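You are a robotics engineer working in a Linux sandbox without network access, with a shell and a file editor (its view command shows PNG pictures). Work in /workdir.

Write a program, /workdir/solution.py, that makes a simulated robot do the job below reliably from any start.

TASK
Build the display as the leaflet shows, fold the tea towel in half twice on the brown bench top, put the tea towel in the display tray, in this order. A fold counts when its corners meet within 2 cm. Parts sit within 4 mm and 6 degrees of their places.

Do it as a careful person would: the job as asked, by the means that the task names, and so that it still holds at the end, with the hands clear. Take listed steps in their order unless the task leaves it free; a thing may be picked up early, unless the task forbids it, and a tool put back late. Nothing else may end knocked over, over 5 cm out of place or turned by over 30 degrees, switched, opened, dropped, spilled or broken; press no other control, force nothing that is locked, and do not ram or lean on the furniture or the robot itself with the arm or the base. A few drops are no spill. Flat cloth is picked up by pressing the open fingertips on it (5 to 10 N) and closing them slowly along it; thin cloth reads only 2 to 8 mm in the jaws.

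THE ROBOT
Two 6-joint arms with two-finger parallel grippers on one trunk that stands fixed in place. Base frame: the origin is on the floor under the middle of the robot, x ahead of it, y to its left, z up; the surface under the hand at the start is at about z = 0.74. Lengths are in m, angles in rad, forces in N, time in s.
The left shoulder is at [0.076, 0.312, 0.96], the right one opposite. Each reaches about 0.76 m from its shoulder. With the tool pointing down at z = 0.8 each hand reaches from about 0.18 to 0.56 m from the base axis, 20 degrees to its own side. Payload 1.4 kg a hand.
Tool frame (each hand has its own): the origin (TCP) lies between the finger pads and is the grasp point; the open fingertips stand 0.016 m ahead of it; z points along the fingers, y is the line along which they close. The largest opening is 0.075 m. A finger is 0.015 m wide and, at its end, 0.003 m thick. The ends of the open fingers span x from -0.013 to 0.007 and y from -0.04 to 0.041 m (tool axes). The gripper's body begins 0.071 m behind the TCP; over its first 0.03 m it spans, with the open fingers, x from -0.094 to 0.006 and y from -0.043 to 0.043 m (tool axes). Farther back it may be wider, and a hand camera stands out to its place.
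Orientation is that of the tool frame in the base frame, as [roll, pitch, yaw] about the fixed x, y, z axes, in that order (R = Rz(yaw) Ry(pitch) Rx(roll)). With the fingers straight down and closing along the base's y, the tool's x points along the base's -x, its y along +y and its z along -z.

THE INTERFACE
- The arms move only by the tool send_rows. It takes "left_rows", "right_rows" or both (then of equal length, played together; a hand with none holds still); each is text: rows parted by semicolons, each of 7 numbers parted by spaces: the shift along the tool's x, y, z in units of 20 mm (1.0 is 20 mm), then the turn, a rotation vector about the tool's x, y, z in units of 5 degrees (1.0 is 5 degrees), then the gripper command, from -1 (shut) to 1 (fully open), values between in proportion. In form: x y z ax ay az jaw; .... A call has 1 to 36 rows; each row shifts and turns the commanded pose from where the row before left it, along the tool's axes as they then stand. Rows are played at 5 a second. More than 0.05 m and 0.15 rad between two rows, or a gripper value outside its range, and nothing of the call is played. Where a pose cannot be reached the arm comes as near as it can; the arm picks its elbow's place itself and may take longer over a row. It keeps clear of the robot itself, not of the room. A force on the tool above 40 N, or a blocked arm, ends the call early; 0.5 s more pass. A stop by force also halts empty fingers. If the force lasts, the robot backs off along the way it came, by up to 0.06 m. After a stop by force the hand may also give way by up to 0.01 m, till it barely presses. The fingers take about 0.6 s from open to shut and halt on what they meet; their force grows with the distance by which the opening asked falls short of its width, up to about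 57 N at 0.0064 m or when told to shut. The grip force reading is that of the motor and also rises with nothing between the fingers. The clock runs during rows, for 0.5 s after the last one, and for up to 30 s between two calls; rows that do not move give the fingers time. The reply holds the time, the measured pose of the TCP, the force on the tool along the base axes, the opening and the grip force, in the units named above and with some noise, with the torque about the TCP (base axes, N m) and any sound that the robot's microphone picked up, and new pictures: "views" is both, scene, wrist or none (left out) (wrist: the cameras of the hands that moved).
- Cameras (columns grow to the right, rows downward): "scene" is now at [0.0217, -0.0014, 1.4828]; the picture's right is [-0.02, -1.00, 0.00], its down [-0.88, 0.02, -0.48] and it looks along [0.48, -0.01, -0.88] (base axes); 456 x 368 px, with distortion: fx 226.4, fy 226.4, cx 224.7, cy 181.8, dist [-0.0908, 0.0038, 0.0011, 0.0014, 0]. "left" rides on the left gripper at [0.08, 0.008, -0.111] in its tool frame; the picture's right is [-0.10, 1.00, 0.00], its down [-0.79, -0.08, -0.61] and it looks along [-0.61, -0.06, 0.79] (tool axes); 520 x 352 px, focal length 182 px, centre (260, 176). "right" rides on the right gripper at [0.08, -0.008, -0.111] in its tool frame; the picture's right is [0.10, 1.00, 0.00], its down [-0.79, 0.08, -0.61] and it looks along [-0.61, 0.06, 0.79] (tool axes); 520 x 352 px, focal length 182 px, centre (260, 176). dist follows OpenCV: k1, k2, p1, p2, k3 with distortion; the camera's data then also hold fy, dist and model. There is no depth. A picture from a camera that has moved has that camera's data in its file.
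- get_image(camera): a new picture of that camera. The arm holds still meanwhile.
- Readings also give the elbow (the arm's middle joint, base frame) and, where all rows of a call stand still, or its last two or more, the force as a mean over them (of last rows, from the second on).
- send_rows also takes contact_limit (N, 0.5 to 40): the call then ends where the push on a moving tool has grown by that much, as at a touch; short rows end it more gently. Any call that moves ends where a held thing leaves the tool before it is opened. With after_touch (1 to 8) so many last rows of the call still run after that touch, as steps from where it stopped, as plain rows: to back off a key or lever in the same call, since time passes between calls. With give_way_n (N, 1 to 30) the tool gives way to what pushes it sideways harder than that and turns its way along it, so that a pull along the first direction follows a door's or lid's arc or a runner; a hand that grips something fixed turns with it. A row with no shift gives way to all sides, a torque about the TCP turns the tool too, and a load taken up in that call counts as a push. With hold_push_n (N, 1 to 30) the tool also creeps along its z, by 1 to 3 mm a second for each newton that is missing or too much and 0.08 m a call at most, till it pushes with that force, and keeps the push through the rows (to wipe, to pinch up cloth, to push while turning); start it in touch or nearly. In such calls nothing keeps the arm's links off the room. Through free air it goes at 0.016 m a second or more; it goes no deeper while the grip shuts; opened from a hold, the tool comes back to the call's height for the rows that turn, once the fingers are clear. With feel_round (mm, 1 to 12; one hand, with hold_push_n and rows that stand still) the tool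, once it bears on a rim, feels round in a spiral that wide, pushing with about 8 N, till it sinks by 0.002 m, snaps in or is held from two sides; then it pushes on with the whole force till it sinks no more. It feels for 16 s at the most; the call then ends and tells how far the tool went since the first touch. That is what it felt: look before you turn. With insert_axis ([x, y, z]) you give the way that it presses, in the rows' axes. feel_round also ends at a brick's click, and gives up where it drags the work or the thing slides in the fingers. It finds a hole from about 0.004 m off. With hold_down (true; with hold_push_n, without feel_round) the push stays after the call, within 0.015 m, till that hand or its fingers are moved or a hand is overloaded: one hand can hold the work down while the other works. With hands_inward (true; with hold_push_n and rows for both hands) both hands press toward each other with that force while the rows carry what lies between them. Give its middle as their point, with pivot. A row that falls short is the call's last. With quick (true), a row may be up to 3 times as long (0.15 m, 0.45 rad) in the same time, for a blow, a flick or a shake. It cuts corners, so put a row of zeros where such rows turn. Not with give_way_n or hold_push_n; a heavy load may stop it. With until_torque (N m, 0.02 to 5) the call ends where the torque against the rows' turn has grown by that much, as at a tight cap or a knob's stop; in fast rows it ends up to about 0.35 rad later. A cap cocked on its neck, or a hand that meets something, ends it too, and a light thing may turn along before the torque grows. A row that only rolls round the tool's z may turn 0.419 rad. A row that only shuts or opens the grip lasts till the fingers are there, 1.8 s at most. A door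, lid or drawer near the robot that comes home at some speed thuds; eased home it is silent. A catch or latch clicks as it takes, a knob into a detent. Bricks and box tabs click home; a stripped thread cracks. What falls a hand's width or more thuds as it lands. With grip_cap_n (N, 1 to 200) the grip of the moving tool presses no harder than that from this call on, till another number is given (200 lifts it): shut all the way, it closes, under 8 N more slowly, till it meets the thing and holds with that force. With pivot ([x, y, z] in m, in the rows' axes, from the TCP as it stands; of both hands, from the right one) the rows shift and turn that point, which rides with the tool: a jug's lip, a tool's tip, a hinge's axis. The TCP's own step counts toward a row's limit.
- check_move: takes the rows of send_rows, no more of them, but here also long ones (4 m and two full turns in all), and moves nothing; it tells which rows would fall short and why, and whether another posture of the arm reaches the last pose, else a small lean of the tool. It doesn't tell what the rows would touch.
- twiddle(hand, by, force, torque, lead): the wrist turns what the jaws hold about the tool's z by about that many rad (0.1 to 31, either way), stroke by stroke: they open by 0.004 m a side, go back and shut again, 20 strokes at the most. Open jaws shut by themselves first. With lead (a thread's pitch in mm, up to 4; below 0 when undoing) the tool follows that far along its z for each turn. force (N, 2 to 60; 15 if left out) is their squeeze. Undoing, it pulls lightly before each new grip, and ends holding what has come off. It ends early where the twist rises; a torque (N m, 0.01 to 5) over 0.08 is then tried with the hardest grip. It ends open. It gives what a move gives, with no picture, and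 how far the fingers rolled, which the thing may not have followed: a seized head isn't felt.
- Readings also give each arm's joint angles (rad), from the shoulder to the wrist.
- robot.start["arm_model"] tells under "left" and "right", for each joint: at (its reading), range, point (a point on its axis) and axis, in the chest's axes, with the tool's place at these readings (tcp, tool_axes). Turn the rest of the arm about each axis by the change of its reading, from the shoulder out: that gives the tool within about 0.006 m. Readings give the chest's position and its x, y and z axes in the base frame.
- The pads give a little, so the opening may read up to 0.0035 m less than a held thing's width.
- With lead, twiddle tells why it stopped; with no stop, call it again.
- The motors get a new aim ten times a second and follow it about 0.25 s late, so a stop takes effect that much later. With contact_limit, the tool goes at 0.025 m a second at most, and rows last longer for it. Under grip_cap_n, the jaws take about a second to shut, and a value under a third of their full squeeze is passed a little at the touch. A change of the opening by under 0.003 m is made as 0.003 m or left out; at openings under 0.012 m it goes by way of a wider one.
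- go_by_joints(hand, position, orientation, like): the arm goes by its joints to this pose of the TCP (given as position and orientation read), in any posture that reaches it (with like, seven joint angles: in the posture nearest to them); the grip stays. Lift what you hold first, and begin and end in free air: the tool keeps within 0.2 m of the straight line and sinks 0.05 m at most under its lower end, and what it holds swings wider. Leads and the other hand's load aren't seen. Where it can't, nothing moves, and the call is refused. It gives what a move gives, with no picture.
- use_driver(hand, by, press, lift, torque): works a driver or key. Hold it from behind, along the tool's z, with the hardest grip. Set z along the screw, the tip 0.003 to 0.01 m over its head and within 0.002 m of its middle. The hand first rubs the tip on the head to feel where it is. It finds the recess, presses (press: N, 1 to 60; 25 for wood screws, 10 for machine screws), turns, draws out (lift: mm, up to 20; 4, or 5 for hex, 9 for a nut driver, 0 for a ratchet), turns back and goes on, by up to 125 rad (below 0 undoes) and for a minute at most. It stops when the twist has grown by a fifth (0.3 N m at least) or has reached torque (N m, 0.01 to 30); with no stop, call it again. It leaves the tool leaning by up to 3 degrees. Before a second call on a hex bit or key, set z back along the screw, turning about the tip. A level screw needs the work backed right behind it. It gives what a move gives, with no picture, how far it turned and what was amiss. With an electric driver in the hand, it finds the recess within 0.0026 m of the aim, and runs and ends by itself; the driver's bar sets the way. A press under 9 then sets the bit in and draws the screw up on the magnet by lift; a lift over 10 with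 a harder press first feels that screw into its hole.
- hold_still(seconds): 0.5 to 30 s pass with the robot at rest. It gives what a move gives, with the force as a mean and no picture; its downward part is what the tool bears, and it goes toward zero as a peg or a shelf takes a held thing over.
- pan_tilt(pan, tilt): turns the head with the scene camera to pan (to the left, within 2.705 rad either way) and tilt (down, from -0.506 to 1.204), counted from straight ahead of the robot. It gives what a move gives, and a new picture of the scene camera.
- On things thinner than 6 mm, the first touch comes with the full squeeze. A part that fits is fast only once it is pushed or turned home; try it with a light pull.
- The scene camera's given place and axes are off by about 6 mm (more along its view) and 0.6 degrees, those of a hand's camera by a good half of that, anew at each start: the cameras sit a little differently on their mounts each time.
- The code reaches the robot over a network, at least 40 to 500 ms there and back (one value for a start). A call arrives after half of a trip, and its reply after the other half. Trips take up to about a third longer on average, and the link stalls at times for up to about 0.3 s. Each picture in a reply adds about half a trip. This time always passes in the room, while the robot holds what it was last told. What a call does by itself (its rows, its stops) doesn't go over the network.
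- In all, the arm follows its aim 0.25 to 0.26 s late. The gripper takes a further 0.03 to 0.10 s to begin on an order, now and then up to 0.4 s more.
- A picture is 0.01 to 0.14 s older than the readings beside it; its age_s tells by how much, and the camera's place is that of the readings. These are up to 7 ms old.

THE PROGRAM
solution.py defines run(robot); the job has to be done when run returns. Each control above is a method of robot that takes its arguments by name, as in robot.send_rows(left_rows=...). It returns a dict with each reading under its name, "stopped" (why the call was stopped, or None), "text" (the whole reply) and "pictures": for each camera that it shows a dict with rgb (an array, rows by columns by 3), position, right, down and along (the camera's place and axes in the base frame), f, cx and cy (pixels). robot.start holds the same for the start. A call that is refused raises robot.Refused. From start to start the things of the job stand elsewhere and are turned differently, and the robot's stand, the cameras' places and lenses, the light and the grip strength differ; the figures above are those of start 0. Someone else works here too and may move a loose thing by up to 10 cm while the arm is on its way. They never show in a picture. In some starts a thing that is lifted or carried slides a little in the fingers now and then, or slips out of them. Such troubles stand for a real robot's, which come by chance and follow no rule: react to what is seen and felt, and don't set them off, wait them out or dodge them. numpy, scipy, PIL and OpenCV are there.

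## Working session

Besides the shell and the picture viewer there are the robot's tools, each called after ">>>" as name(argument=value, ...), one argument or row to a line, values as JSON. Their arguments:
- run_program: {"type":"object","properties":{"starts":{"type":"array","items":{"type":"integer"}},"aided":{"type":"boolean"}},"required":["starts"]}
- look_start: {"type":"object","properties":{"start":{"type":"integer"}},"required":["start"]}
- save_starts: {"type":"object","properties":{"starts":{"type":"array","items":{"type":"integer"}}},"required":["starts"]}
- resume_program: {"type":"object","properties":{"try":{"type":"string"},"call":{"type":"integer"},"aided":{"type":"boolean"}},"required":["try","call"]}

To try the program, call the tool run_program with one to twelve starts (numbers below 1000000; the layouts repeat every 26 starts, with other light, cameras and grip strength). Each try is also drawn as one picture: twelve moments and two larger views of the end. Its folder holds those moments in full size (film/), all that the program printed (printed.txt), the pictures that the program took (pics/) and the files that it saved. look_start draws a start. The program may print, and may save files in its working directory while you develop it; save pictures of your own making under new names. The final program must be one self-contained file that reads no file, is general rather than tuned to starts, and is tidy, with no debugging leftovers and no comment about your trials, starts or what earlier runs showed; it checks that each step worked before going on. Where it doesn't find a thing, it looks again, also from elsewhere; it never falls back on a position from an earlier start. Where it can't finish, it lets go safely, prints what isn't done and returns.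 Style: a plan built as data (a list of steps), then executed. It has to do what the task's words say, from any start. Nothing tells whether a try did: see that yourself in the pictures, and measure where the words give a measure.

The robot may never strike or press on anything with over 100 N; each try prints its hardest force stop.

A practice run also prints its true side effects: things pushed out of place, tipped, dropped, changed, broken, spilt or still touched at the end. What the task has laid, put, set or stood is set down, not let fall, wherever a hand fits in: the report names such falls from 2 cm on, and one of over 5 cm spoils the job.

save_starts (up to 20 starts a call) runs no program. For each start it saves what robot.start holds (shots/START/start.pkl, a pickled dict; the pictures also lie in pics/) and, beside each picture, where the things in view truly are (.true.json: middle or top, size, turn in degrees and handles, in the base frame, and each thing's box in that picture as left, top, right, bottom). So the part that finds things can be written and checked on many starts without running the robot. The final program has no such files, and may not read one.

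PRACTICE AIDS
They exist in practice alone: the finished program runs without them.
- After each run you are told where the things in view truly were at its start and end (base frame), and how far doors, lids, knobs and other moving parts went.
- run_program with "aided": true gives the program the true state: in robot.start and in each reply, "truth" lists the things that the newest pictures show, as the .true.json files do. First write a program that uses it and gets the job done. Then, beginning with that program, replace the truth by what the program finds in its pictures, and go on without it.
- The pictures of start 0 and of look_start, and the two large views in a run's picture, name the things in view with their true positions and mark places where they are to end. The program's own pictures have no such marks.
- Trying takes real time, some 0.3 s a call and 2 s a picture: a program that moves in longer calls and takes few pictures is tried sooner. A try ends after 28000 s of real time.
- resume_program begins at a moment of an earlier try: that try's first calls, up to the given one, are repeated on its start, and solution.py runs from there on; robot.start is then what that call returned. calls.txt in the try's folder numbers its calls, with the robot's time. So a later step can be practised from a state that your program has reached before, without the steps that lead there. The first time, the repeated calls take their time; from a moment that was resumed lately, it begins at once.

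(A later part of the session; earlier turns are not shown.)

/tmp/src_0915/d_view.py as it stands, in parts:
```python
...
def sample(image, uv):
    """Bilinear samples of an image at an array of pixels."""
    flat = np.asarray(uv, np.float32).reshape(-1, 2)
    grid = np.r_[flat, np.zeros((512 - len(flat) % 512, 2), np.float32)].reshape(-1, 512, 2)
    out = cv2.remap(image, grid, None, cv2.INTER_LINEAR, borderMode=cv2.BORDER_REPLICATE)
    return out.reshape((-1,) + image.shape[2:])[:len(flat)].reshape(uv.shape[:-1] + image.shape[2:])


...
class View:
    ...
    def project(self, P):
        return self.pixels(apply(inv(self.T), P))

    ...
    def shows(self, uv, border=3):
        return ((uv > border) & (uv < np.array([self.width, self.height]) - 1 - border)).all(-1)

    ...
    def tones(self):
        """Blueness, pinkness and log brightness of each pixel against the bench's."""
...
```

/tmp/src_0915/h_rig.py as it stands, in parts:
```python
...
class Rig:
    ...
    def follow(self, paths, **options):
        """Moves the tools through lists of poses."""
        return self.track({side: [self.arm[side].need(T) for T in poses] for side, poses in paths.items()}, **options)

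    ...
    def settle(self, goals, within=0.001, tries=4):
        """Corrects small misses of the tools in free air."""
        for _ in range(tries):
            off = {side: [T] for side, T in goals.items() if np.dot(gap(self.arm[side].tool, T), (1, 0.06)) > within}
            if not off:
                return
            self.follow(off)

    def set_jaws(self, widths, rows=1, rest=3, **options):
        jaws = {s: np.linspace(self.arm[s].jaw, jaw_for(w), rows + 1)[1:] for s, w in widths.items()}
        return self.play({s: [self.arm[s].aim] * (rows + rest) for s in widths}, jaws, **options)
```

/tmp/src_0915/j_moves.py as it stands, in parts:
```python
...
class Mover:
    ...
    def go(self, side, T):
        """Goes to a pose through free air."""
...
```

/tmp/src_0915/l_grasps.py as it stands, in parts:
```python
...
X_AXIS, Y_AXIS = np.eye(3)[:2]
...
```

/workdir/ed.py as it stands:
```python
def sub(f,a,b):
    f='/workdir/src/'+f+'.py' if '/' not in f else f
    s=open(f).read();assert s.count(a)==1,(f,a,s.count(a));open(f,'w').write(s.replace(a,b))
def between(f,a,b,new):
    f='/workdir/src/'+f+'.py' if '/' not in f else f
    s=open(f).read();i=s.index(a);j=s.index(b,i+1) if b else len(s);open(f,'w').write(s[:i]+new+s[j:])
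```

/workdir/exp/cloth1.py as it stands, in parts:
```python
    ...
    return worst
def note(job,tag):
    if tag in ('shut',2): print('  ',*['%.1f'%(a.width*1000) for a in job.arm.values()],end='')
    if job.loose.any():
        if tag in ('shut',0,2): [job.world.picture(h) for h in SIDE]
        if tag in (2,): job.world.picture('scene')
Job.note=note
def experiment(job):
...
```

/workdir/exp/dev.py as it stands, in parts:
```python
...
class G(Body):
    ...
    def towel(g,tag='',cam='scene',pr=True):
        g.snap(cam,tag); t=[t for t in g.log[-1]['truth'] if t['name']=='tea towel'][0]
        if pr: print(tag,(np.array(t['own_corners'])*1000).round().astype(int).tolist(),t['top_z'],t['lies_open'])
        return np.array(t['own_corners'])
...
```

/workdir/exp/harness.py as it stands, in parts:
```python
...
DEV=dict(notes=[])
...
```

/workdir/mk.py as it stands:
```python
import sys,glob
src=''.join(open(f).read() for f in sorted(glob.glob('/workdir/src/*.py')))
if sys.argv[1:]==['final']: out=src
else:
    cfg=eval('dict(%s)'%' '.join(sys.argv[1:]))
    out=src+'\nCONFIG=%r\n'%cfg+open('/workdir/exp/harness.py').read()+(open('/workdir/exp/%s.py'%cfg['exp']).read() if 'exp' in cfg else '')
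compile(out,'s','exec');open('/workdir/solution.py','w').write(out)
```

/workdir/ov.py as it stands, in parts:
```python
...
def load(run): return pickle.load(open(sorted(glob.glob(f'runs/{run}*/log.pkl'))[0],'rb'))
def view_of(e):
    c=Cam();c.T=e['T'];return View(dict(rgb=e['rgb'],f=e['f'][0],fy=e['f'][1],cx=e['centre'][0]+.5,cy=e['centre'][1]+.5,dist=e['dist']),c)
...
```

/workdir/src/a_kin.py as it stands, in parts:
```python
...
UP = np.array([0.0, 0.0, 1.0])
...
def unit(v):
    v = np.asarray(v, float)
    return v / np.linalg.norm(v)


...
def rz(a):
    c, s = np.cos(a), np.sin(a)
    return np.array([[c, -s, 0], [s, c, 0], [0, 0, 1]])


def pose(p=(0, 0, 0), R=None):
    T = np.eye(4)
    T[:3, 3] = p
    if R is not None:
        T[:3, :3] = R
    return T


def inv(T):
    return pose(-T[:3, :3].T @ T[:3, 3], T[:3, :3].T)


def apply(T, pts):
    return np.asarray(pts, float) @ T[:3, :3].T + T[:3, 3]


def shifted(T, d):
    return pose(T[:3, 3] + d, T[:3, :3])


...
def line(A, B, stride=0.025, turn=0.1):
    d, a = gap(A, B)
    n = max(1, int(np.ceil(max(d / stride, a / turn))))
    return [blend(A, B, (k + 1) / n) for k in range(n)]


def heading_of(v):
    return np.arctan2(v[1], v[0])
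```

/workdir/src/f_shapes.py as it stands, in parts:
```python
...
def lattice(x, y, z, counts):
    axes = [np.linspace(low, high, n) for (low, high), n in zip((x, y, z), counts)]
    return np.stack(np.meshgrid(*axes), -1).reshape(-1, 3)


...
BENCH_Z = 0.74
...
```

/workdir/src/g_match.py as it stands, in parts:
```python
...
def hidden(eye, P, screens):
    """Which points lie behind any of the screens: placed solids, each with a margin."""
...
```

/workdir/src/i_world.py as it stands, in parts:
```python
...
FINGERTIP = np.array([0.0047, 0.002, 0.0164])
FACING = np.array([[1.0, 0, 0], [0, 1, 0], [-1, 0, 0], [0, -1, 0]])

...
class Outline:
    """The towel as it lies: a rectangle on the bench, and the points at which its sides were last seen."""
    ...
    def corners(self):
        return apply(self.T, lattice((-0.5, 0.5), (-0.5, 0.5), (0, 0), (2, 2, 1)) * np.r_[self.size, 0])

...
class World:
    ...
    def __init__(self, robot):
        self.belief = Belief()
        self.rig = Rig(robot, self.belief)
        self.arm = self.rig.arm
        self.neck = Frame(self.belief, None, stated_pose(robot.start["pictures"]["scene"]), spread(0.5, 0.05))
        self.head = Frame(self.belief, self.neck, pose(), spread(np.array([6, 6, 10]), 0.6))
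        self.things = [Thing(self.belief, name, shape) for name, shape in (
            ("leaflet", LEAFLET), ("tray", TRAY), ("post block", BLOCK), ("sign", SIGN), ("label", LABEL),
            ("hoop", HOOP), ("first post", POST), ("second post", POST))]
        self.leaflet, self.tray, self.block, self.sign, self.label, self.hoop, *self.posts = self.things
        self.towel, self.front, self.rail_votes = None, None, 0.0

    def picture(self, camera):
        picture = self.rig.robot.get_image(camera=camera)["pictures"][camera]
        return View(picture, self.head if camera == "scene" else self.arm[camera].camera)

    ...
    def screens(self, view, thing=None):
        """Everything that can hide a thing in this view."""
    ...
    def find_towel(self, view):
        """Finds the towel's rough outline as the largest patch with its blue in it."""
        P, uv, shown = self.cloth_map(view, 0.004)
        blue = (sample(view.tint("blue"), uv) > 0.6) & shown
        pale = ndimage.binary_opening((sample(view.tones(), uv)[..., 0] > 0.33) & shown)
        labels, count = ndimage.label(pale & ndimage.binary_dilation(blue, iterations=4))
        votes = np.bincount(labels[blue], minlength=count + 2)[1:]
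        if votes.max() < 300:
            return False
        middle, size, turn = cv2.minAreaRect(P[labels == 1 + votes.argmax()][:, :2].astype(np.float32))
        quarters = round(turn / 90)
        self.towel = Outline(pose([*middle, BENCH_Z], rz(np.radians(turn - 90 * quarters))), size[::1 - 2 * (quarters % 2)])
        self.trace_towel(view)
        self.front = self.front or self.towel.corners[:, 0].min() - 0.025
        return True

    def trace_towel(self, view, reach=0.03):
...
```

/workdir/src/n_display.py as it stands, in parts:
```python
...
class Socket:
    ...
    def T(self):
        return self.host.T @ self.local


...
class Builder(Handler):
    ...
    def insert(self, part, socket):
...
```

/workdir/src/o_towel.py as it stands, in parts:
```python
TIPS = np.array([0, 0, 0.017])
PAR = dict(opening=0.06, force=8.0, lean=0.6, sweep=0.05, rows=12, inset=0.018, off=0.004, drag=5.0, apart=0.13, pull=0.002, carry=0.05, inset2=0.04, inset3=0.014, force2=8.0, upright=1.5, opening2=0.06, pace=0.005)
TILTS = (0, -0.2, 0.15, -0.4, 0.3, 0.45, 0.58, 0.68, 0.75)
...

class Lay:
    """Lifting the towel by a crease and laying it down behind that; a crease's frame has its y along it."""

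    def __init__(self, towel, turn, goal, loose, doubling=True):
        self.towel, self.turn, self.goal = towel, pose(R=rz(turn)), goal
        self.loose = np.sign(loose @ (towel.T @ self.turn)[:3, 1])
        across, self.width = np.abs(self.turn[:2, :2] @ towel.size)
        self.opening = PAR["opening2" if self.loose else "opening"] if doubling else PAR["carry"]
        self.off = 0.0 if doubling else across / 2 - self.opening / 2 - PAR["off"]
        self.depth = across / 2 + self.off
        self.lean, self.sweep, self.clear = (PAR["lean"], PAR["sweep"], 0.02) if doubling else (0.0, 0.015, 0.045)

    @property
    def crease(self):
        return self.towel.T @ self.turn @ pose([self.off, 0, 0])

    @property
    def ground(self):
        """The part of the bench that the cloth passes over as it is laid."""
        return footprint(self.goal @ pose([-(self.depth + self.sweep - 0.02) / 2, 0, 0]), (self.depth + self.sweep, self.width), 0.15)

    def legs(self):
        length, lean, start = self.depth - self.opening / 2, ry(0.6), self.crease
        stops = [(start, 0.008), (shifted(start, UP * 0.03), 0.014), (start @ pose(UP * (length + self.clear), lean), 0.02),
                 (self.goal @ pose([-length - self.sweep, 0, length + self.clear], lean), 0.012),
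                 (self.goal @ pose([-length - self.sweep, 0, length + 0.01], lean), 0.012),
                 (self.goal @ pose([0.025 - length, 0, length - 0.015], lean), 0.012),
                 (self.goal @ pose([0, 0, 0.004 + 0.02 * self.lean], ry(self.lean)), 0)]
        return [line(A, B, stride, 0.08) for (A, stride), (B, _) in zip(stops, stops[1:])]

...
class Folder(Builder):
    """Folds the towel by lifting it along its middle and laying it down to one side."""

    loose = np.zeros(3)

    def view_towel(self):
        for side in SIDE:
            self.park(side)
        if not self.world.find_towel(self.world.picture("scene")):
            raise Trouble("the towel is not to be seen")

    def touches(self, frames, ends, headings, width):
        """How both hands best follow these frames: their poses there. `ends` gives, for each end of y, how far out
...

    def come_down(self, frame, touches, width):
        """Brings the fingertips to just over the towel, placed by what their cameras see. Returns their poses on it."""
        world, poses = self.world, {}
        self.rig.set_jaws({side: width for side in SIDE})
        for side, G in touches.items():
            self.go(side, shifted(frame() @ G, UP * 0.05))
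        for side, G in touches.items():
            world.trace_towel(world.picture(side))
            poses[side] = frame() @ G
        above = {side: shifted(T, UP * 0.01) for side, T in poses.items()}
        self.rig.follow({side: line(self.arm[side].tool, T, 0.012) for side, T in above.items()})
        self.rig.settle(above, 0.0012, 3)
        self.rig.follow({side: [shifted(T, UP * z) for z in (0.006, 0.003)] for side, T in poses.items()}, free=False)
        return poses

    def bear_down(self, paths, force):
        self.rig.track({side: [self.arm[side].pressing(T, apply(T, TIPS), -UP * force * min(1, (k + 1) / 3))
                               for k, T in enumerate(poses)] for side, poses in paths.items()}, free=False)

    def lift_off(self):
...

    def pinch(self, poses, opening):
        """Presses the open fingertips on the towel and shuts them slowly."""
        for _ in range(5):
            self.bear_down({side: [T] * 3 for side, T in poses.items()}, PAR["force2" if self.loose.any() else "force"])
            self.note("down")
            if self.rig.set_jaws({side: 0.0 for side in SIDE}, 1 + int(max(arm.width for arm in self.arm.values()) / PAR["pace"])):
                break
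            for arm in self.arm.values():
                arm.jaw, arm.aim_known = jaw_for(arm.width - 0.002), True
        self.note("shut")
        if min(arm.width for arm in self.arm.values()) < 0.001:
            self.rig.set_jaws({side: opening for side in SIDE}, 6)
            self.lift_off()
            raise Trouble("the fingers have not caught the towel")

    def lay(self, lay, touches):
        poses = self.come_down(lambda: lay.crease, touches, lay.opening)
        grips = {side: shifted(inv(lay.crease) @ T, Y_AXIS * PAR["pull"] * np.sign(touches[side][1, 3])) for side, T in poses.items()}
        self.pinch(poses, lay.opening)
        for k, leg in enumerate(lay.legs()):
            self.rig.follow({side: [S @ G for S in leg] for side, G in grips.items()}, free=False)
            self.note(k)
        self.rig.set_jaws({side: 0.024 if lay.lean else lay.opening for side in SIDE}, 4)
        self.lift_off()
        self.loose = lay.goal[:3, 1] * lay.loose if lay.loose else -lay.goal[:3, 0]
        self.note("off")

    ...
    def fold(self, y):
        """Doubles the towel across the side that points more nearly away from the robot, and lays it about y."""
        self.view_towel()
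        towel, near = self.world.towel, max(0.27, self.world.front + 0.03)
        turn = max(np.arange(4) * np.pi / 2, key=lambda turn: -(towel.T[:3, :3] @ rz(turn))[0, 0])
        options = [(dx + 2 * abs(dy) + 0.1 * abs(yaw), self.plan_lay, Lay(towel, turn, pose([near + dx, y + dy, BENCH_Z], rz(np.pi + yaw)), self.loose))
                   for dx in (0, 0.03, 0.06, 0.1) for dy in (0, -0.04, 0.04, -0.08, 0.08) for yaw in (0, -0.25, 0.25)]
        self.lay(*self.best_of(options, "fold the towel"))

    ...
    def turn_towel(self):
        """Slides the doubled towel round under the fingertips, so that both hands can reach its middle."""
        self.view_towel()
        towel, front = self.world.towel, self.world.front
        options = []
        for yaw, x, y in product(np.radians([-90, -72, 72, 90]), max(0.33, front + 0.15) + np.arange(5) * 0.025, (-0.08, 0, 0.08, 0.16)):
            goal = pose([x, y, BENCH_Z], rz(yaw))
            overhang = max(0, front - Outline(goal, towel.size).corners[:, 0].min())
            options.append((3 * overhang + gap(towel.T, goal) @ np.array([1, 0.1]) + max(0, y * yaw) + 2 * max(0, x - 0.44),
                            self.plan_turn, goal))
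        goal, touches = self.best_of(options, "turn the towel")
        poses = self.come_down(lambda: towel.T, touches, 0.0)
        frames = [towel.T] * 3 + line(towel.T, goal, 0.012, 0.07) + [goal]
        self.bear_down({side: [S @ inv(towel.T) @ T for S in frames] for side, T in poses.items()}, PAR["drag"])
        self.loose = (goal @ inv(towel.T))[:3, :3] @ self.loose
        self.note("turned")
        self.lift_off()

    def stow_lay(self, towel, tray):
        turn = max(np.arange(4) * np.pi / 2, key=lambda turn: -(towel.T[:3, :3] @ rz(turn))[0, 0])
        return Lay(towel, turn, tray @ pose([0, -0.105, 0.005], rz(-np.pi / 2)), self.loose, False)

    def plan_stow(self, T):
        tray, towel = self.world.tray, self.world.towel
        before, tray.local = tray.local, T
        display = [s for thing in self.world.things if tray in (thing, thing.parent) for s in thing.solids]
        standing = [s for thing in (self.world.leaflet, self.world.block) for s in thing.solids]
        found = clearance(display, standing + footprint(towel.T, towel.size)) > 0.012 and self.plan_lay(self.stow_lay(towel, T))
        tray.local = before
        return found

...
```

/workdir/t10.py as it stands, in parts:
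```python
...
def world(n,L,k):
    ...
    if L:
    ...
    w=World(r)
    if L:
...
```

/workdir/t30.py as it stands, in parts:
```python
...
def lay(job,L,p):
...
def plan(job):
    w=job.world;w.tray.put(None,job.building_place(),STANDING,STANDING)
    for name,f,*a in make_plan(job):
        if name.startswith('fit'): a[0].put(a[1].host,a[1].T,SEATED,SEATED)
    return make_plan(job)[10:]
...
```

View /workdir/v/a.png

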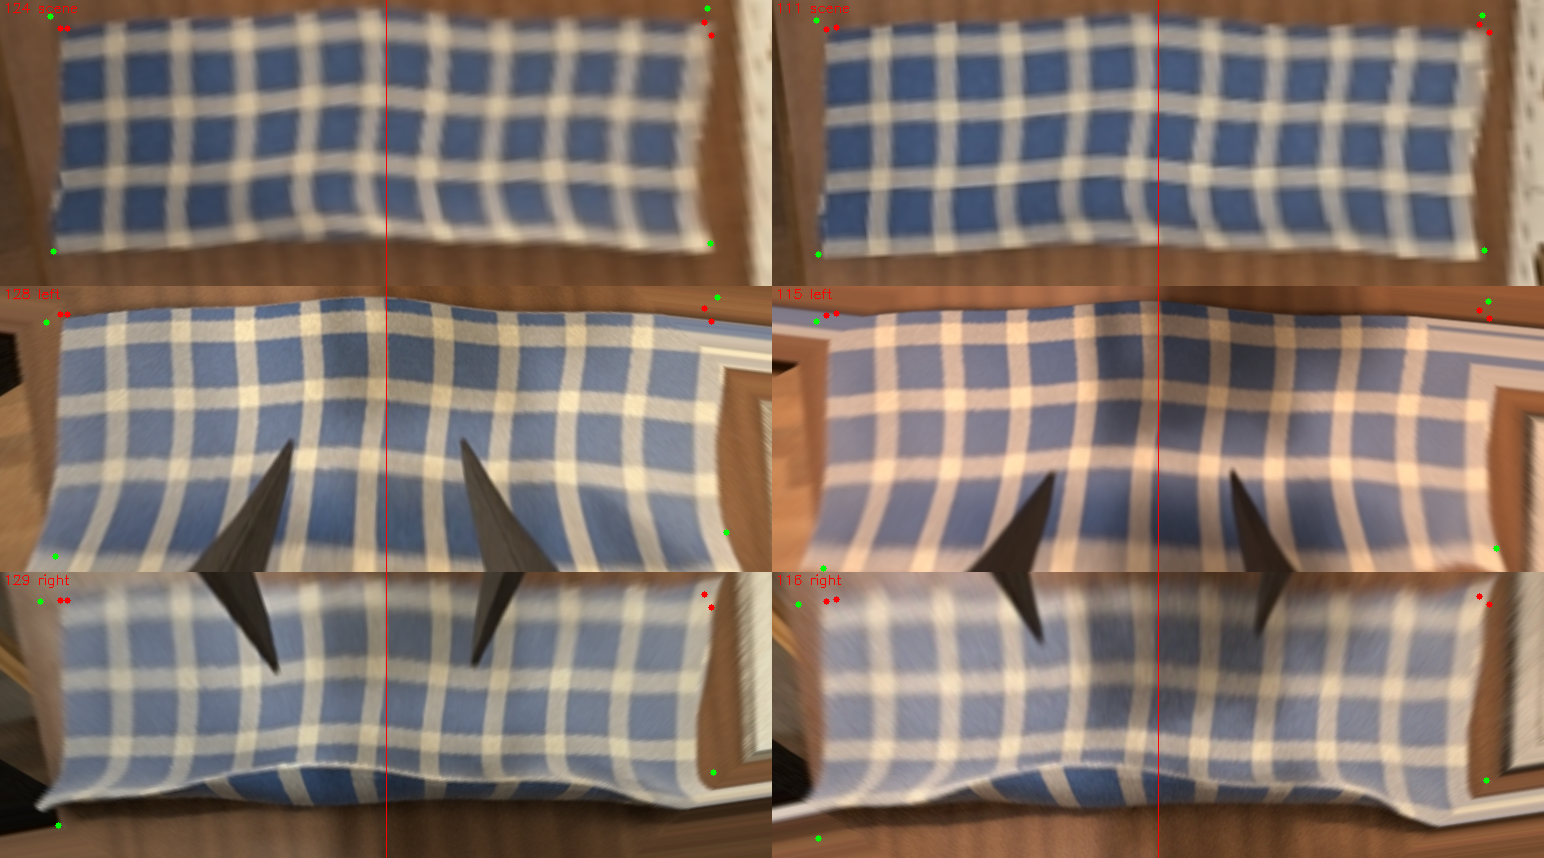

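```bash
cd /workdir && cat > t39.py <<'EOF'
from ov import *
def prof(v,f,axis,half,other,z=0.743):
    s=np.arange(-half,half,0.001);o=np.arange(-other,other,0.004)
    uv=v.project(np.array([[f(*((a,b) if axis==0 else (b,a))) for b in o] for a in s]))
    return s,sample(v.tones(),uv)[...,0].mean(1)
for r in ['030_start0','030_start3','030_start5','030_start7','030_start14','030_start20','031_start2','031_start132','029_start13','029_start81','026_start9','026_start12']:
    L=load(r);out=r+' '
    for e in [e for e in L if e['cam']=='scene'][:2]:
        if e['towel'] is None: continue
        v=view_of(e);K=e['towel'];c=K.mean(0);ex,ey=K[1]-K[0],K[2]-K[0]
        f=lambda a,b:c+unit(ex)*a+unit(ey)*b+UP*0.002
        for axis,(h,o) in enumerate(((0.137,0.2),(0.205,0.13))):
            s,p=prof(v,f,axis,h,o);p-=p.mean();Ps=np.arange(0.04,0.052,0.0001)
            A=np.array([(-p*np.exp(2j*np.pi*s/P)).mean() for P in Ps]);k=np.abs(A).argmax()
            out+='P%.1f ph %.1f a%.2f L%.0f | '%(Ps[k]*1000,np.angle(A[k])/2/np.pi*Ps[k]*1000,abs(A[k]),1000*np.linalg.norm((ex,ey)[axis]))
    print(out)
EOF
python3 t39.py
```

```text
030_start0 P46.2 ph 8.5 a0.08 L331 | P46.1 ph 5.7 a0.09 L469 | P46.1 ph 8.1 a0.08 L331 | P46.0 ph -4.8 a0.09 L469 | 
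030_start3 P46.1 ph 4.9 a0.09 L327 | P46.1 ph 13.3 a0.10 L463 | P45.9 ph 0.1 a0.09 L327 | P46.2 ph 17.8 a0.10 L463 | 
030_start5 P46.1 ph 10.3 a0.09 L325 | P45.8 ph 8.6 a0.10 L461 | P46.0 ph 5.1 a0.09 L325 | P46.0 ph 11.7 a0.10 L461 | 
030_start7 P46.3 ph 9.4 a0.10 L328 | P45.8 ph 5.5 a0.10 L463 | P46.2 ph 8.8 a0.10 L328 | P45.8 ph 4.7 a0.10 L463 | 
030_start14 P46.0 ph 11.6 a0.10 L324 | P45.9 ph 11.8 a0.10 L460 | P45.8 ph 17.0 a0.10 L324 | P45.9 ph 10.6 a0.10 L460 | 
030_start20 P46.0 ph 7.0 a0.09 L327 | P46.0 ph 5.8 a0.09 L464 | P46.1 ph 9.5 a0.09 L327 | P45.8 ph -1.6 a0.09 L464 | 
031_start2 P46.0 ph 6.8 a0.08 L326 | P45.9 ph 7.8 a0.09 L461 | P46.1 ph 8.1 a0.08 L326 | P45.9 ph 6.5 a0.09 L461 | 
031_start132 P46.2 ph 9.8 a0.09 L327 | P45.9 ph 4.8 a0.10 L463 | P46.1 ph 12.8 a0.09 L327 | P45.8 ph 2.1 a0.10 L463 | 
029_start13 P46.2 ph 9.7 a0.10 L325 | P45.8 ph 10.6 a0.11 L458 | P46.1 ph 5.6 a0.10 L325 | P46.0 ph 7.2 a0.11 L458 | 
029_start81 P46.2 ph 5.0 a0.10 L328 | P46.0 ph 5.3 a0.11 L466 | P46.0 ph 0.6 a0.10 L328 | P46.2 ph 13.1 a0.11 L466 | Traceback (most recent call last):
  File "/workdir/t39.py", line 13, in <module>
    s,p=prof(v,f,axis,h,o);p-=p.mean();Ps=np.arange(0.04,0.052,0.0001)
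        ~~~~^^^^^^^^^^^^^^
  File "/workdir/t39.py", line 4, in prof
    uv=v.project(np.array([[f(*((a,b) if axis==0 else (b,a))) for b in o] for a in s]))
                            ~^^^^^^^^^^^^^^^^^^^^^^^^^^^^^^^^
  File "/workdir/t39.py", line 11, in <lambda>
    f=lambda a,b:c+unit(ex)*a+unit(ey)*b+UP*0.002
                 ~~~~~~~~~~~~~~~~~~~~~~~^~~~~~~~~
ValueError: operands could not be broadcast together with shapes (2,) (3,) 
```

```bash
cd /workdir && cat > /tmp/e.py <<'EOF'
import sys;sys.path.insert(0,'/workdir')
from ed import *
f='i_world'
sub(f,'''FACING = np.array''','''CHECK, STRIPE = 0.046, 0.015
FACING = np.array''')
sub(f,'''        self.towel, self.front, self.rail_votes = None, None, 0.0
''','''        self.towel, self.front, self.stripes, self.rail_votes = None, None, None, 0.0
''')
sub(f,'''        quarters = round(turn / 90)
''','''        quarters = round((turn - (np.degrees(heading_of(self.towel.T[:3, 0])) if self.towel else 0)) / 90)
''')
sub(f,'''        self.front = self.front or self.towel.corners[:, 0].min() - 0.025
        return True
''','''        if self.front is None:
            self.front = self.towel.corners[:, 0].min() - 0.025
            self.stripes = np.sign([self.stripe(view, self.towel.T @ pose(R=rz(a)), 0.12, 0.1) or 1 for a in (0, np.pi / 2)])
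        return True

    def stripe(self, view, T, length=CHECK, width=0.02):
        """How far along x the towel's nearest light stripe lies from the origin of a frame on it; None if unseen."""
        local = lattice((-length, length), (-width, width), (0.004, 0.004), (90, 15, 1))
        P = apply(T, local)
        uv = view.project(P)
        shown = view.shows(uv) & ~hidden(view.T[:3, 3], P, self.screens(view))
        angles = local[shown, :1] * 2 * np.pi / CHECK * (1, 2, 3)
        terms = np.c_[np.cos(angles), np.sin(angles), np.ones(len(angles))]
        fit = np.linalg.lstsq(terms, -sample(view.tones(), uv)[shown, 0], rcond=None)[0]
        if shown.mean() < 0.3 or np.hypot(fit[0], fit[3]) < 0.06:
            return None
        return np.arctan2(fit[3], fit[0]) * CHECK / (2 * np.pi)
''')
f='o_towel'
between(f,'class Lay:','    @property\n    def ground','''class Lay:
    """Lifting the towel by a crease and laying it down behind that; a crease's frame has its y along it."""

    def __init__(self, towel, goal, folds):
        self.goal, self.doubling = goal, folds < 2
        turns = [rz(np.pi * (k + 0.5 * (folds > 0))) for k in (0, 1)]
        self.turn = pose(R=min(turns, key=lambda turn: (towel.T[:3, :3] @ turn)[0, 0]))
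        self.loose = round(self.turn[0, 1])
        across, self.width = np.abs(self.turn[:2, :2] @ towel.size)
        self.opening = PAR["opening2" if folds else "opening"] if self.doubling else PAR["carry"]
        self.off = 0.0 if self.doubling else across / 2 - self.opening / 2 - PAR["off"]
        self.depth = across / 2 + self.off
        self.lean, self.sweep, self.clear = (PAR["lean"], PAR["sweep"], PAR["clear"]) if self.doubling else (0.0, 0.015, 0.045)
        self.crease = towel.T @ self.turn @ pose([self.off, 0, 0])

    @property
    def result(self):
        return Outline(self.goal @ pose([-self.depth / 2, 0, 0]) @ inv(self.turn), np.abs(self.turn[:2, :2] @ (self.depth, self.width)))

''')
sub(f,'pace=0.005)','pace=0.005, clear=0.04, bias=0.0)')
sub(f,'''    loose = np.zeros(3)
''','''    folds = 0
''')
between(f,'    def come_down','    def bear_down','''    def hover(self, frame, touches, width):
        self.rig.set_jaws({side: width for side in SIDE})
        for side, G in touches.items():
            self.go(side, shifted(frame @ G, UP * 0.05))

    def centre_crease(self, lay, touches):
        """Moves a crease onto the towel's middle line, along which a stripe has its edge."""
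        marks, stripe = [], self.world.stripes @ lay.turn[:2, 0] * STRIPE / 2
        for side, G in touches.items():
            y = apply(G, TIPS)[1]
            seen = self.world.stripe(self.world.picture(side), lay.crease @ pose([0, y * 0.85, 0]))
            if seen is not None:
                marks.append(((seen - stripe + CHECK / 2) % CHECK - CHECK / 2, y * 0.85))
        if len(marks) == 2:
            slope, shift = np.polyfit(*np.array(marks).T[::-1], 1)
            lay.crease = lay.crease @ pose([shift - PAR["bias"] * lay.loose ** 2, 0, 0], rz(-slope))

    def come_down(self, poses):
        above = {side: shifted(T, UP * 0.015) for side, T in poses.items()}
        self.rig.follow({side: line(self.arm[side].tool, T, 0.012) for side, T in above.items()})
        self.rig.settle(above, 0.001, 3)
        self.rig.follow({side: [shifted(T, UP * z) for z in (0.01, 0.006, 0.003)] for side, T in poses.items()}, free=False)

''')
sub(f,'''        poses = self.come_down(lambda: lay.crease, touches, lay.opening)
        grips = {side: shifted(inv(lay.crease) @ T, Y_AXIS * PAR["pull"] * np.sign(touches[side][1, 3])) for side, T in poses.items()}
''','''        self.hover(lay.crease, touches, lay.opening)
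        if lay.doubling:
            self.centre_crease(lay, touches)
        self.lay_now = lay
        poses = {side: lay.crease @ G for side, G in touches.items()}
        grips = {side: shifted(G, Y_AXIS * PAR["pull"] * np.sign(G[1, 3])) for side, G in touches.items()}
        self.come_down(poses)
''')
sub(f,'''        self.lift_off()
        self.loose = lay.goal[:3, 1] * lay.loose if lay.loose else -lay.goal[:3, 0]
''','''        self.note("open")
        self.lift_off()
        self.world.towel, self.folds = lay.result, self.folds + 1
''')
sub(f,'''        turn = max(np.arange(4) * np.pi / 2, key=lambda turn: -(towel.T[:3, :3] @ rz(turn))[0, 0])
        options''','''        options''')
sub(f,'Lay(towel, turn, pose([near + dx, y + dy, BENCH_Z], rz(np.pi + yaw)), self.loose))','Lay(towel, pose([near + dx, y + dy, BENCH_Z], rz(np.pi + yaw)), self.folds))')
sub(f,'''        poses = self.come_down(lambda: towel.T, touches, 0.0)
''','''        self.hover(towel.T, touches, 0.0)
        self.come_down({side: towel.T @ G for side, G in touches.items()})
''')
sub(f,'''[S @ inv(towel.T) @ T for S in frames] for side, T in poses.items()}, PAR["drag"])
        self.loose = (goal @ inv(towel.T))[:3, :3] @ self.loose
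''','''[S @ G for S in frames] for side, G in touches.items()}, PAR["drag"])
        towel.T = goal
''')
between(f,'    def stow_lay','    def plan_stow','''    def stow_lay(self, towel, tray):
        return Lay(towel, tray @ pose([0, -0.105, 0.005], rz(-np.pi / 2)), 2)

''')
sub(f,'"force2" if self.loose.any()','"force2" if self.folds')
sub(f,'''                 (self.goal @ pose([0, 0, 0.004''','''                 (self.goal @ pose([-length / 2, 0, length / 2 - 0.01], lean), 0.012),
                 (self.goal @ pose([0, 0, 0.004''')
f='/workdir/exp/cloth1.py'
between(f,'def note','Job.note','''def note(job,tag):
    if tag in ('shut',2): print('  ',*['%.1f'%(a.width*1000) for a in job.arm.values()],end='')
    if job.folds and tag!='turned' or tag in ('down','shut'):
        for h in SIDE if tag in ('down','shut',0,2,6) else ['left']:
            job.world.picture(h);DEV['extra']=None;DEV['notes'].append((job.folds,tag,job.lay_now.crease,job.lay_now.goal))
''')
EOF
python3 /tmp/e.py; sed -i 's/^    job.loose = .*/    job.folds=job.folds/; s/^    t=job.world.towel;t.size=np.array(\[L.depth.*/    D.F.grip.update(left=0,right=0)/; s/^World.trace_towel=.*/World.stripe=lambda *a:None/' t30.py; export OMP_NUM_THREADS=1; timeout 500 python3 t30.py 0 2 | cut -c1-300
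python3 mk.py "exp='cloth1',verbose=0,acts='',par=[dict(inset2=i,force2=f,opening2=o,lean=l) for i,f,o,l in ((.025,4,.075,.6),(.025,6,.075,.6),(.03,3,.075,.6),(.03,5,.07,.6),(.025,4,.075,.3),(.02,6,.075,.3),(.03,4,.075,.8),(.03,6,.075,.8))]"
```

```text
0 | d | FAIL ValueError('matmul: Input operand 0 does not have enough dimensions (has 0, gufunc core with signature (n?,k),(k,m?)->(n?,m?) requires 1)')centre_crease < lay < g < fold < <lambda> 1s
2 | d | FAIL ValueError('matmul: Input operand 0 does not have enough dimensions (has 0, gufunc core with signature (n?,k),(k,m?)->(n?,m?) requires 1)')centre_crease < lay < g < fold < <lambda> 1s
```

```bash
cd /workdir && sed -i 's/^    w=job.world;w.tray.put/    job.world.stripes=np.ones(2);w=job.world;w.tray.put/' t30.py; export OMP_NUM_THREADS=1; timeout 500 python3 t30.py 0 2 | cut -c1-300
```

```text
0 | d | [0.34 0.11] -0 l-23 r0 | [0.48 0.08] -90 oh1 | [0.34 0.14] -0 l43 r43 | [ 0.42 -0.09] 0 d | [ 0.32 -0.09] -0 l43 r26 3s
2 | d | [ 0.34 -0.09] -0 l0 r-23 | [ 0.48 -0.08] 90 oh1 | [0.38 0.06] -0 l26 r43 | [ 0.42 -0.17] 0 d | [ 0.32 -0.17] 0 l33 r39 5s
```

>>> run_program(
  starts=[2,28,54,80,106,132,158,184],
  aided=true,
)

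```text
start 2: the program ran to its end; ended at 282 s after 123 calls; force stops 0; side effects: td towel is still touched; picture: runs/032_start2/film.png
truly, at the start (base frame, m): display tray middle [0.507, -0.542, 0.754], turned 55.0 degrees; sign post middle [0.467, 0.33, 0.799], turned 172.0 degrees; sign post middle [0.46, 0.286, 0.799], turned 172.0 degrees; dark green sign middle [0.323, 0.237, 0.765], turned -122.0 degrees; cream label block middle [0.66, 0.181, 0.763], turned 156.0 degrees; little woven hoop middle [0.451, 0.221, 0.788], turned -98.0 degrees; tea towel middle [0.445, -0.09, 0.741], its own corners [[0.279, -0.323, 0.741], [0.596, -0.327, 0.745], [0.604, 0.135, 0.741], [0.287, 0.138, 0.741]], 100% lying open; brown bench top top [0.63, -0.1, 0.74], turned -90.0 degrees; display tray top [0.517, -0.549, 0.745], turned 55.0 degrees; post block middle [0.458, 0.271, 0.751], turned -98.0 degrees
truly, at the end (base frame, m): display tray middle [0.448, -0.581, 0.754], turned -86.0 degrees; dark green sign middle [0.323, 0.237, 0.765], turned -122.0 degrees; cream label block middle [0.66, 0.181, 0.763], turned 156.0 degrees; tea towel middle [0.472, -0.087, 0.744], its own corners [[0.69, -0.051, 0.741], [0.68, -0.044, 0.746], [0.283, 0.0, 0.743], [0.288, -0.003, 0.741]], 45% lying open; brown bench top top [0.63, -0.1, 0.74], turned -90.0 degrees; display leaflet middle [0.83, -0.113, 0.873], turned -98.0 degrees
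{'inset2': 0.025, 'force2': 4, 'opening2': 0.075, 'lean': 0.6}
   2.2 2.2   2.2 2.2  90 F1 W9 (-5,-5) (-1,-6) top 20 [159 466]
   3.8 2.9  13 the left arm cannot reach [ 0.492 -0.026  0.789]
calls 123 sim 282s real 348s

start 28: the program ran to its end; ended at 360 s after 151 calls; force stops 0; side effects: none; picture: runs/032_start28/film.png
truly, at the start (base frame, m): display tray middle [0.507, -0.542, 0.754], turned 55.0 degrees; sign post middle [0.467, 0.33, 0.799], turned 172.0 degrees; sign post middle [0.46, 0.286, 0.799], turned 172.0 degrees; dark green sign middle [0.323, 0.237, 0.765], turned -122.0 degrees; cream label block middle [0.66, 0.181, 0.763], turned 156.0 degrees; little woven hoop middle [0.451, 0.221, 0.788], turned -98.0 degrees; tea towel middle [0.445, -0.09, 0.741], its own corners [[0.279, -0.323, 0.741], [0.596, -0.327, 0.745], [0.604, 0.135, 0.741], [0.287, 0.138, 0.741]], 100% lying open; brown bench top top [0.63, -0.1, 0.74], turned -90.0 degrees; display tray top [0.517, -0.549, 0.745], turned 55.0 degrees; post block middle [0.458, 0.271, 0.751], turned -98.0 degrees
truly, at the end (base frame, m): dark green sign middle [0.323, 0.237, 0.765], turned -122.0 degrees; little woven hoop middle [0.451, 0.221, 0.788], turned -98.0 degrees; tea towel middle [0.403, 0.059, 0.749], its own corners [[0.54, 0.117, 0.741], [0.52, 0.132, 0.746], [0.48, 0.137, 0.741], [0.496, 0.081, 0.741]], 27% lying open; brown bench top top [0.63, -0.1, 0.74], turned -90.0 degrees
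{'inset2': 0.025, 'force2': 6, 'opening2': 0.075, 'lean': 0.6}
   2.9 2.3   2.9 2.3  94 F1 W9 (-5,-5) (0,-5) top 21 [159 467]
   4.0 4.0   3.9 2.5  150 F2 W63 (20,-15) (16,-56) (44,36) (40,-5) top 41 [170 221]
calls 151 sim 360s real 529s

start 54: the program ran to its end; ended at 347 s after 161 calls; force stops 0; side effects: none; picture: runs/032_start54/film.png
truly, at the start (base frame, m): display tray middle [0.507, -0.542, 0.754], turned 55.0 degrees; sign post middle [0.467, 0.33, 0.799], turned 172.0 degrees; sign post middle [0.46, 0.286, 0.799], turned 172.0 degrees; dark green sign middle [0.323, 0.237, 0.765], turned -122.0 degrees; cream label block middle [0.66, 0.181, 0.763], turned 156.0 degrees; little woven hoop middle [0.451, 0.221, 0.788], turned -98.0 degrees; tea towel middle [0.445, -0.09, 0.741], its own corners [[0.279, -0.323, 0.741], [0.596, -0.327, 0.745], [0.604, 0.135, 0.741], [0.287, 0.138, 0.741]], 100% lying open; brown bench top top [0.63, -0.1, 0.74], turned -90.0 degrees; display tray top [0.517, -0.549, 0.745], turned 55.0 degrees; post block middle [0.458, 0.271, 0.751], turned -98.0 degrees
truly, at the end (base frame, m): display tray middle [0.444, -0.574, 0.754], turned -86.0 degrees; dark green sign middle [0.323, 0.237, 0.765], turned -122.0 degrees; little woven hoop middle [0.451, 0.221, 0.788], turned -98.0 degrees; tea towel middle [0.403, 0.033, 0.749], its own corners [[0.564, 0.063, 0.741], [0.518, 0.14, 0.747], [0.501, 0.081, 0.741], [0.477, -0.078, 0.741]], 34% lying open; brown bench top top [0.63, -0.1, 0.74], turned -90.0 degrees
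{'inset2': 0.03, 'force2': 3, 'opening2': 0.075, 'lean': 0.6}
   2.5 2.8   2.5 2.8  92 F1 W9 (-5,-5) (1,-4) top 21 [160 466]
 [122 left] [126 left] [130 left]   2.3 1.2   2.3 1.2  160 F2 W221 (45,-77) (-24,-159) (86,141) (17,59) top 35 [223 262]
calls 161 sim 347s real 517s

start 80: the program ran to its end; ended at 524 s after 212 calls; force stops 0; side effects: none; picture: runs/032_start80/film.png
truly, at the start (base frame, m): display tray middle [0.507, -0.542, 0.754], turned 55.0 degrees; sign post middle [0.467, 0.33, 0.799], turned 172.0 degrees; sign post middle [0.46, 0.286, 0.799], turned 172.0 degrees; dark green sign middle [0.323, 0.237, 0.765], turned -122.0 degrees; cream label block middle [0.66, 0.181, 0.763], turned 156.0 degrees; little woven hoop middle [0.451, 0.221, 0.788], turned -98.0 degrees; tea towel middle [0.445, -0.09, 0.741], its own corners [[0.279, -0.323, 0.741], [0.596, -0.327, 0.745], [0.604, 0.135, 0.741], [0.287, 0.138, 0.741]], 100% lying open; brown bench top top [0.63, -0.1, 0.74], turned -90.0 degrees; display tray top [0.517, -0.549, 0.745], turned 55.0 degrees; post block middle [0.458, 0.271, 0.751], turned -98.0 degrees
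truly, at the end (base frame, m): display tray middle [0.44, -0.586, 0.754], turned -87.0 degrees; dark green sign middle [0.323, 0.237, 0.765], turned -122.0 degrees; little woven hoop middle [0.451, 0.221, 0.788], turned -98.0 degrees; tea towel middle [0.408, 0.065, 0.746], its own corners [[0.527, 0.121, 0.742], [0.527, 0.118, 0.748], [0.51, 0.152, 0.741], [0.522, 0.12, 0.741]], 29% lying open; brown bench top top [0.63, -0.1, 0.74], turned -90.0 degrees
{'inset2': 0.03, 'force2': 5, 'opening2': 0.07, 'lean': 0.6}
   2.2 2.2   2.2 2.2  106 F1 W9 (-5,-5) (2,-5) top 21 [159 467]
 [136 left]   3.2 0.0  13 the fingers have not caught the towel
   3.5 0.0  13 the fingers have not caught the towel
   4.5 1.8   4.3 1.8  208 F2 W38 (0,3) (12,-32) (5,1) (17,-34) top 28 [185 229]
  14 no way to set the tray beside the towel
calls 212 sim 524s real 745s

start 106: the program ran to its end; ended at 464 s after 170 calls; force stops 0; side effects: none; picture: runs/032_start106/film.png
truly, at the start (base frame, m): display tray middle [0.508, -0.542, 0.754], turned 55.0 degrees; sign post middle [0.467, 0.33, 0.799], turned 172.0 degrees; sign post middle [0.46, 0.286, 0.799], turned 172.0 degrees; dark green sign middle [0.323, 0.238, 0.765], turned -122.0 degrees; cream label block middle [0.66, 0.181, 0.763], turned 156.0 degrees; little woven hoop middle [0.451, 0.222, 0.788], turned -98.0 degrees; tea towel middle [0.445, -0.09, 0.741], its own corners [[0.279, -0.323, 0.741], [0.596, -0.327, 0.745], [0.604, 0.135, 0.741], [0.287, 0.138, 0.741]], 100% lying open; brown bench top top [0.63, -0.1, 0.74], turned -90.0 degrees; display tray top [0.518, -0.549, 0.745], turned 55.0 degrees; post block middle [0.458, 0.271, 0.751], turned -98.0 degrees
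truly, at the end (base frame, m): display tray middle [0.439, -0.579, 0.754], turned -86.0 degrees; dark green sign middle [0.323, 0.238, 0.765], turned -122.0 degrees; little woven hoop middle [0.451, 0.222, 0.788], turned -98.0 degrees; tea towel middle [0.46, 0.037, 0.749], its own corners [[0.605, 0.09, 0.741], [0.588, 0.104, 0.747], [0.571, 0.029, 0.741], [0.568, 0.008, 0.742]], 26% lying open; brown bench top top [0.63, -0.1, 0.74], turned -90.0 degrees
{'inset2': 0.025, 'force2': 4, 'opening2': 0.075, 'lean': 0.3}
   2.5 2.5   2.5 2.5  88 F1 W9 (-6,-5) (3,-7) top 20 [160 468]
 [118 left]   4.0 0.0  13 the fingers have not caught the towel
   3.7 1.6   3.7 1.6  169 F2 W98 (17,-13) (-3,-21) (37,81) (17,75) top 42 [162 232]
calls 170 sim 464s real 720s

start 132: the program ran to its end; ended at 351 s after 156 calls; force stops 0; side effects: none; picture: runs/032_start132/film.png
truly, at the start (base frame, m): display tray middle [0.508, -0.542, 0.754], turned 55.0 degrees; sign post middle [0.467, 0.33, 0.799], turned 172.0 degrees; sign post middle [0.46, 0.286, 0.799], turned 172.0 degrees; dark green sign middle [0.323, 0.238, 0.765], turned -122.0 degrees; cream label block middle [0.66, 0.181, 0.763], turned 156.0 degrees; little woven hoop middle [0.451, 0.222, 0.788], turned -98.0 degrees; tea towel middle [0.445, -0.09, 0.741], its own corners [[0.279, -0.323, 0.741], [0.596, -0.327, 0.745], [0.604, 0.135, 0.741], [0.287, 0.138, 0.741]], 100% lying open; brown bench top top [0.63, -0.1, 0.74], turned -90.0 degrees; display tray top [0.518, -0.549, 0.745], turned 55.0 degrees; post block middle [0.458, 0.271, 0.751], turned -98.0 degrees
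truly, at the end (base frame, m): display tray middle [0.439, -0.586, 0.754], turned -86.0 degrees; dark green sign middle [0.323, 0.238, 0.765], turned -122.0 degrees; little woven hoop middle [0.451, 0.222, 0.788], turned -98.0 degrees; tea towel middle [0.452, 0.042, 0.746], its own corners [[0.595, 0.086, 0.741], [0.58, 0.097, 0.746], [0.55, 0.091, 0.741], [0.541, 0.032, 0.741]], 28% lying open; brown bench top top [0.63, -0.1, 0.74], turned -90.0 degrees
{'inset2': 0.02, 'force2': 6, 'opening2': 0.075, 'lean': 0.3}
   2.2 2.2   2.2 2.2  99 F1 W8 (-4,-4) (-1,-4) top 21 [163 468]
   3.7 2.2   3.7 2.2  155 F2 W76 (15,-11) (-9,-59) (53,53) (29,6) top 35 [185 225]
calls 156 sim 351s real 513s

start 158: the program ran to its end; ended at 294 s after 111 calls; force stops 0; side effects: none; picture: runs/032_start158/film.png
truly, at the start (base frame, m): display tray middle [0.507, -0.542, 0.754], turned 55.0 degrees; sign post middle [0.467, 0.33, 0.799], turned 172.0 degrees; sign post middle [0.46, 0.286, 0.799], turned 172.0 degrees; dark green sign middle [0.323, 0.237, 0.765], turned -122.0 degrees; cream label block middle [0.66, 0.181, 0.763], turned 156.0 degrees; little woven hoop middle [0.451, 0.221, 0.788], turned -98.0 degrees; tea towel middle [0.445, -0.09, 0.741], its own corners [[0.279, -0.323, 0.741], [0.596, -0.327, 0.745], [0.604, 0.135, 0.741], [0.287, 0.138, 0.741]], 100% lying open; brown bench top top [0.63, -0.1, 0.74], turned -90.0 degrees; display tray top [0.517, -0.549, 0.745], turned 55.0 degrees; post block middle [0.458, 0.271, 0.751], turned -98.0 degrees
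truly, at the end (base frame, m): display tray middle [0.445, -0.594, 0.754], turned -86.0 degrees; sign post middle [0.467, 0.33, 0.799], turned 172.0 degrees; sign post middle [0.46, 0.286, 0.799], turned 172.0 degrees; dark green sign middle [0.323, 0.237, 0.765], turned -122.0 degrees; little woven hoop middle [0.451, 0.221, 0.788], turned -98.0 degrees; tea towel middle [0.477, -0.083, 0.742], its own corners [[0.721, -0.041, 0.741], [0.715, -0.035, 0.747], [0.259, 0.014, 0.742], [0.266, 0.015, 0.741]], 53% lying open; brown bench top top [0.63, -0.1, 0.74], turned -90.0 degrees; post block middle [0.458, 0.271, 0.751], turned -98.0 degrees; display leaflet middle [0.83, -0.113, 0.873], turned -98.0 degrees
{'inset2': 0.03, 'force2': 4, 'opening2': 0.075, 'lean': 0.8}
 [70 left]   2.4 2.0   2.4 2.0  89 F1 W9 (-4,-6) (2,-6) top 20 [159 467]
  13 the left arm cannot reach [ 0.493 -0.031  0.774]
calls 111 sim 294s real 350s

start 184: the program ran to its end; ended at 296 s after 120 calls; force stops 0; side effects: none; picture: runs/032_start184/film.png
truly, at the start (base frame, m): display tray middle [0.507, -0.542, 0.754], turned 55.0 degrees; sign post middle [0.467, 0.33, 0.799], turned 172.0 degrees; sign post middle [0.46, 0.286, 0.799], turned 172.0 degrees; dark green sign middle [0.323, 0.237, 0.765], turned -122.0 degrees; cream label block middle [0.66, 0.181, 0.763], turned 156.0 degrees; little woven hoop middle [0.451, 0.221, 0.788], turned -98.0 degrees; tea towel middle [0.445, -0.09, 0.741], its own corners [[0.279, -0.323, 0.741], [0.596, -0.327, 0.745], [0.604, 0.135, 0.741], [0.287, 0.138, 0.741]], 100% lying open; brown bench top top [0.63, -0.1, 0.74], turned -90.0 degrees; display tray top [0.517, -0.549, 0.745], turned 55.0 degrees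; post block middle [0.458, 0.271, 0.751], turned -98.0 degrees
truly, at the end (base frame, m): display tray middle [0.436, -0.596, 0.754], turned -87.0 degrees; sign post middle [0.467, 0.33, 0.799], turned 172.0 degrees; sign post middle [0.46, 0.286, 0.799], turned 172.0 degrees; dark green sign middle [0.323, 0.237, 0.765], turned -122.0 degrees; little woven hoop middle [0.451, 0.221, 0.788], turned -98.0 degrees; tea towel middle [0.479, -0.085, 0.742], its own corners [[0.722, -0.041, 0.741], [0.716, -0.035, 0.747], [0.26, 0.009, 0.742], [0.266, 0.01, 0.741]], 53% lying open; brown bench top top [0.63, -0.1, 0.74], turned -90.0 degrees; post block middle [0.458, 0.271, 0.751], turned -98.0 degrees; display leaflet middle [0.83, -0.113, 0.873], turned -98.0 degrees
{'inset2': 0.03, 'force2': 6, 'opening2': 0.075, 'lean': 0.8}
 [75 left] [79 left]   2.3 2.3   2.3 2.3  98 F1 W9 (-5,-5) (2,-6) top 20 [159 470]
  13 the left arm cannot reach [ 0.493 -0.032  0.774]
calls 120 sim 296s real 361s
```

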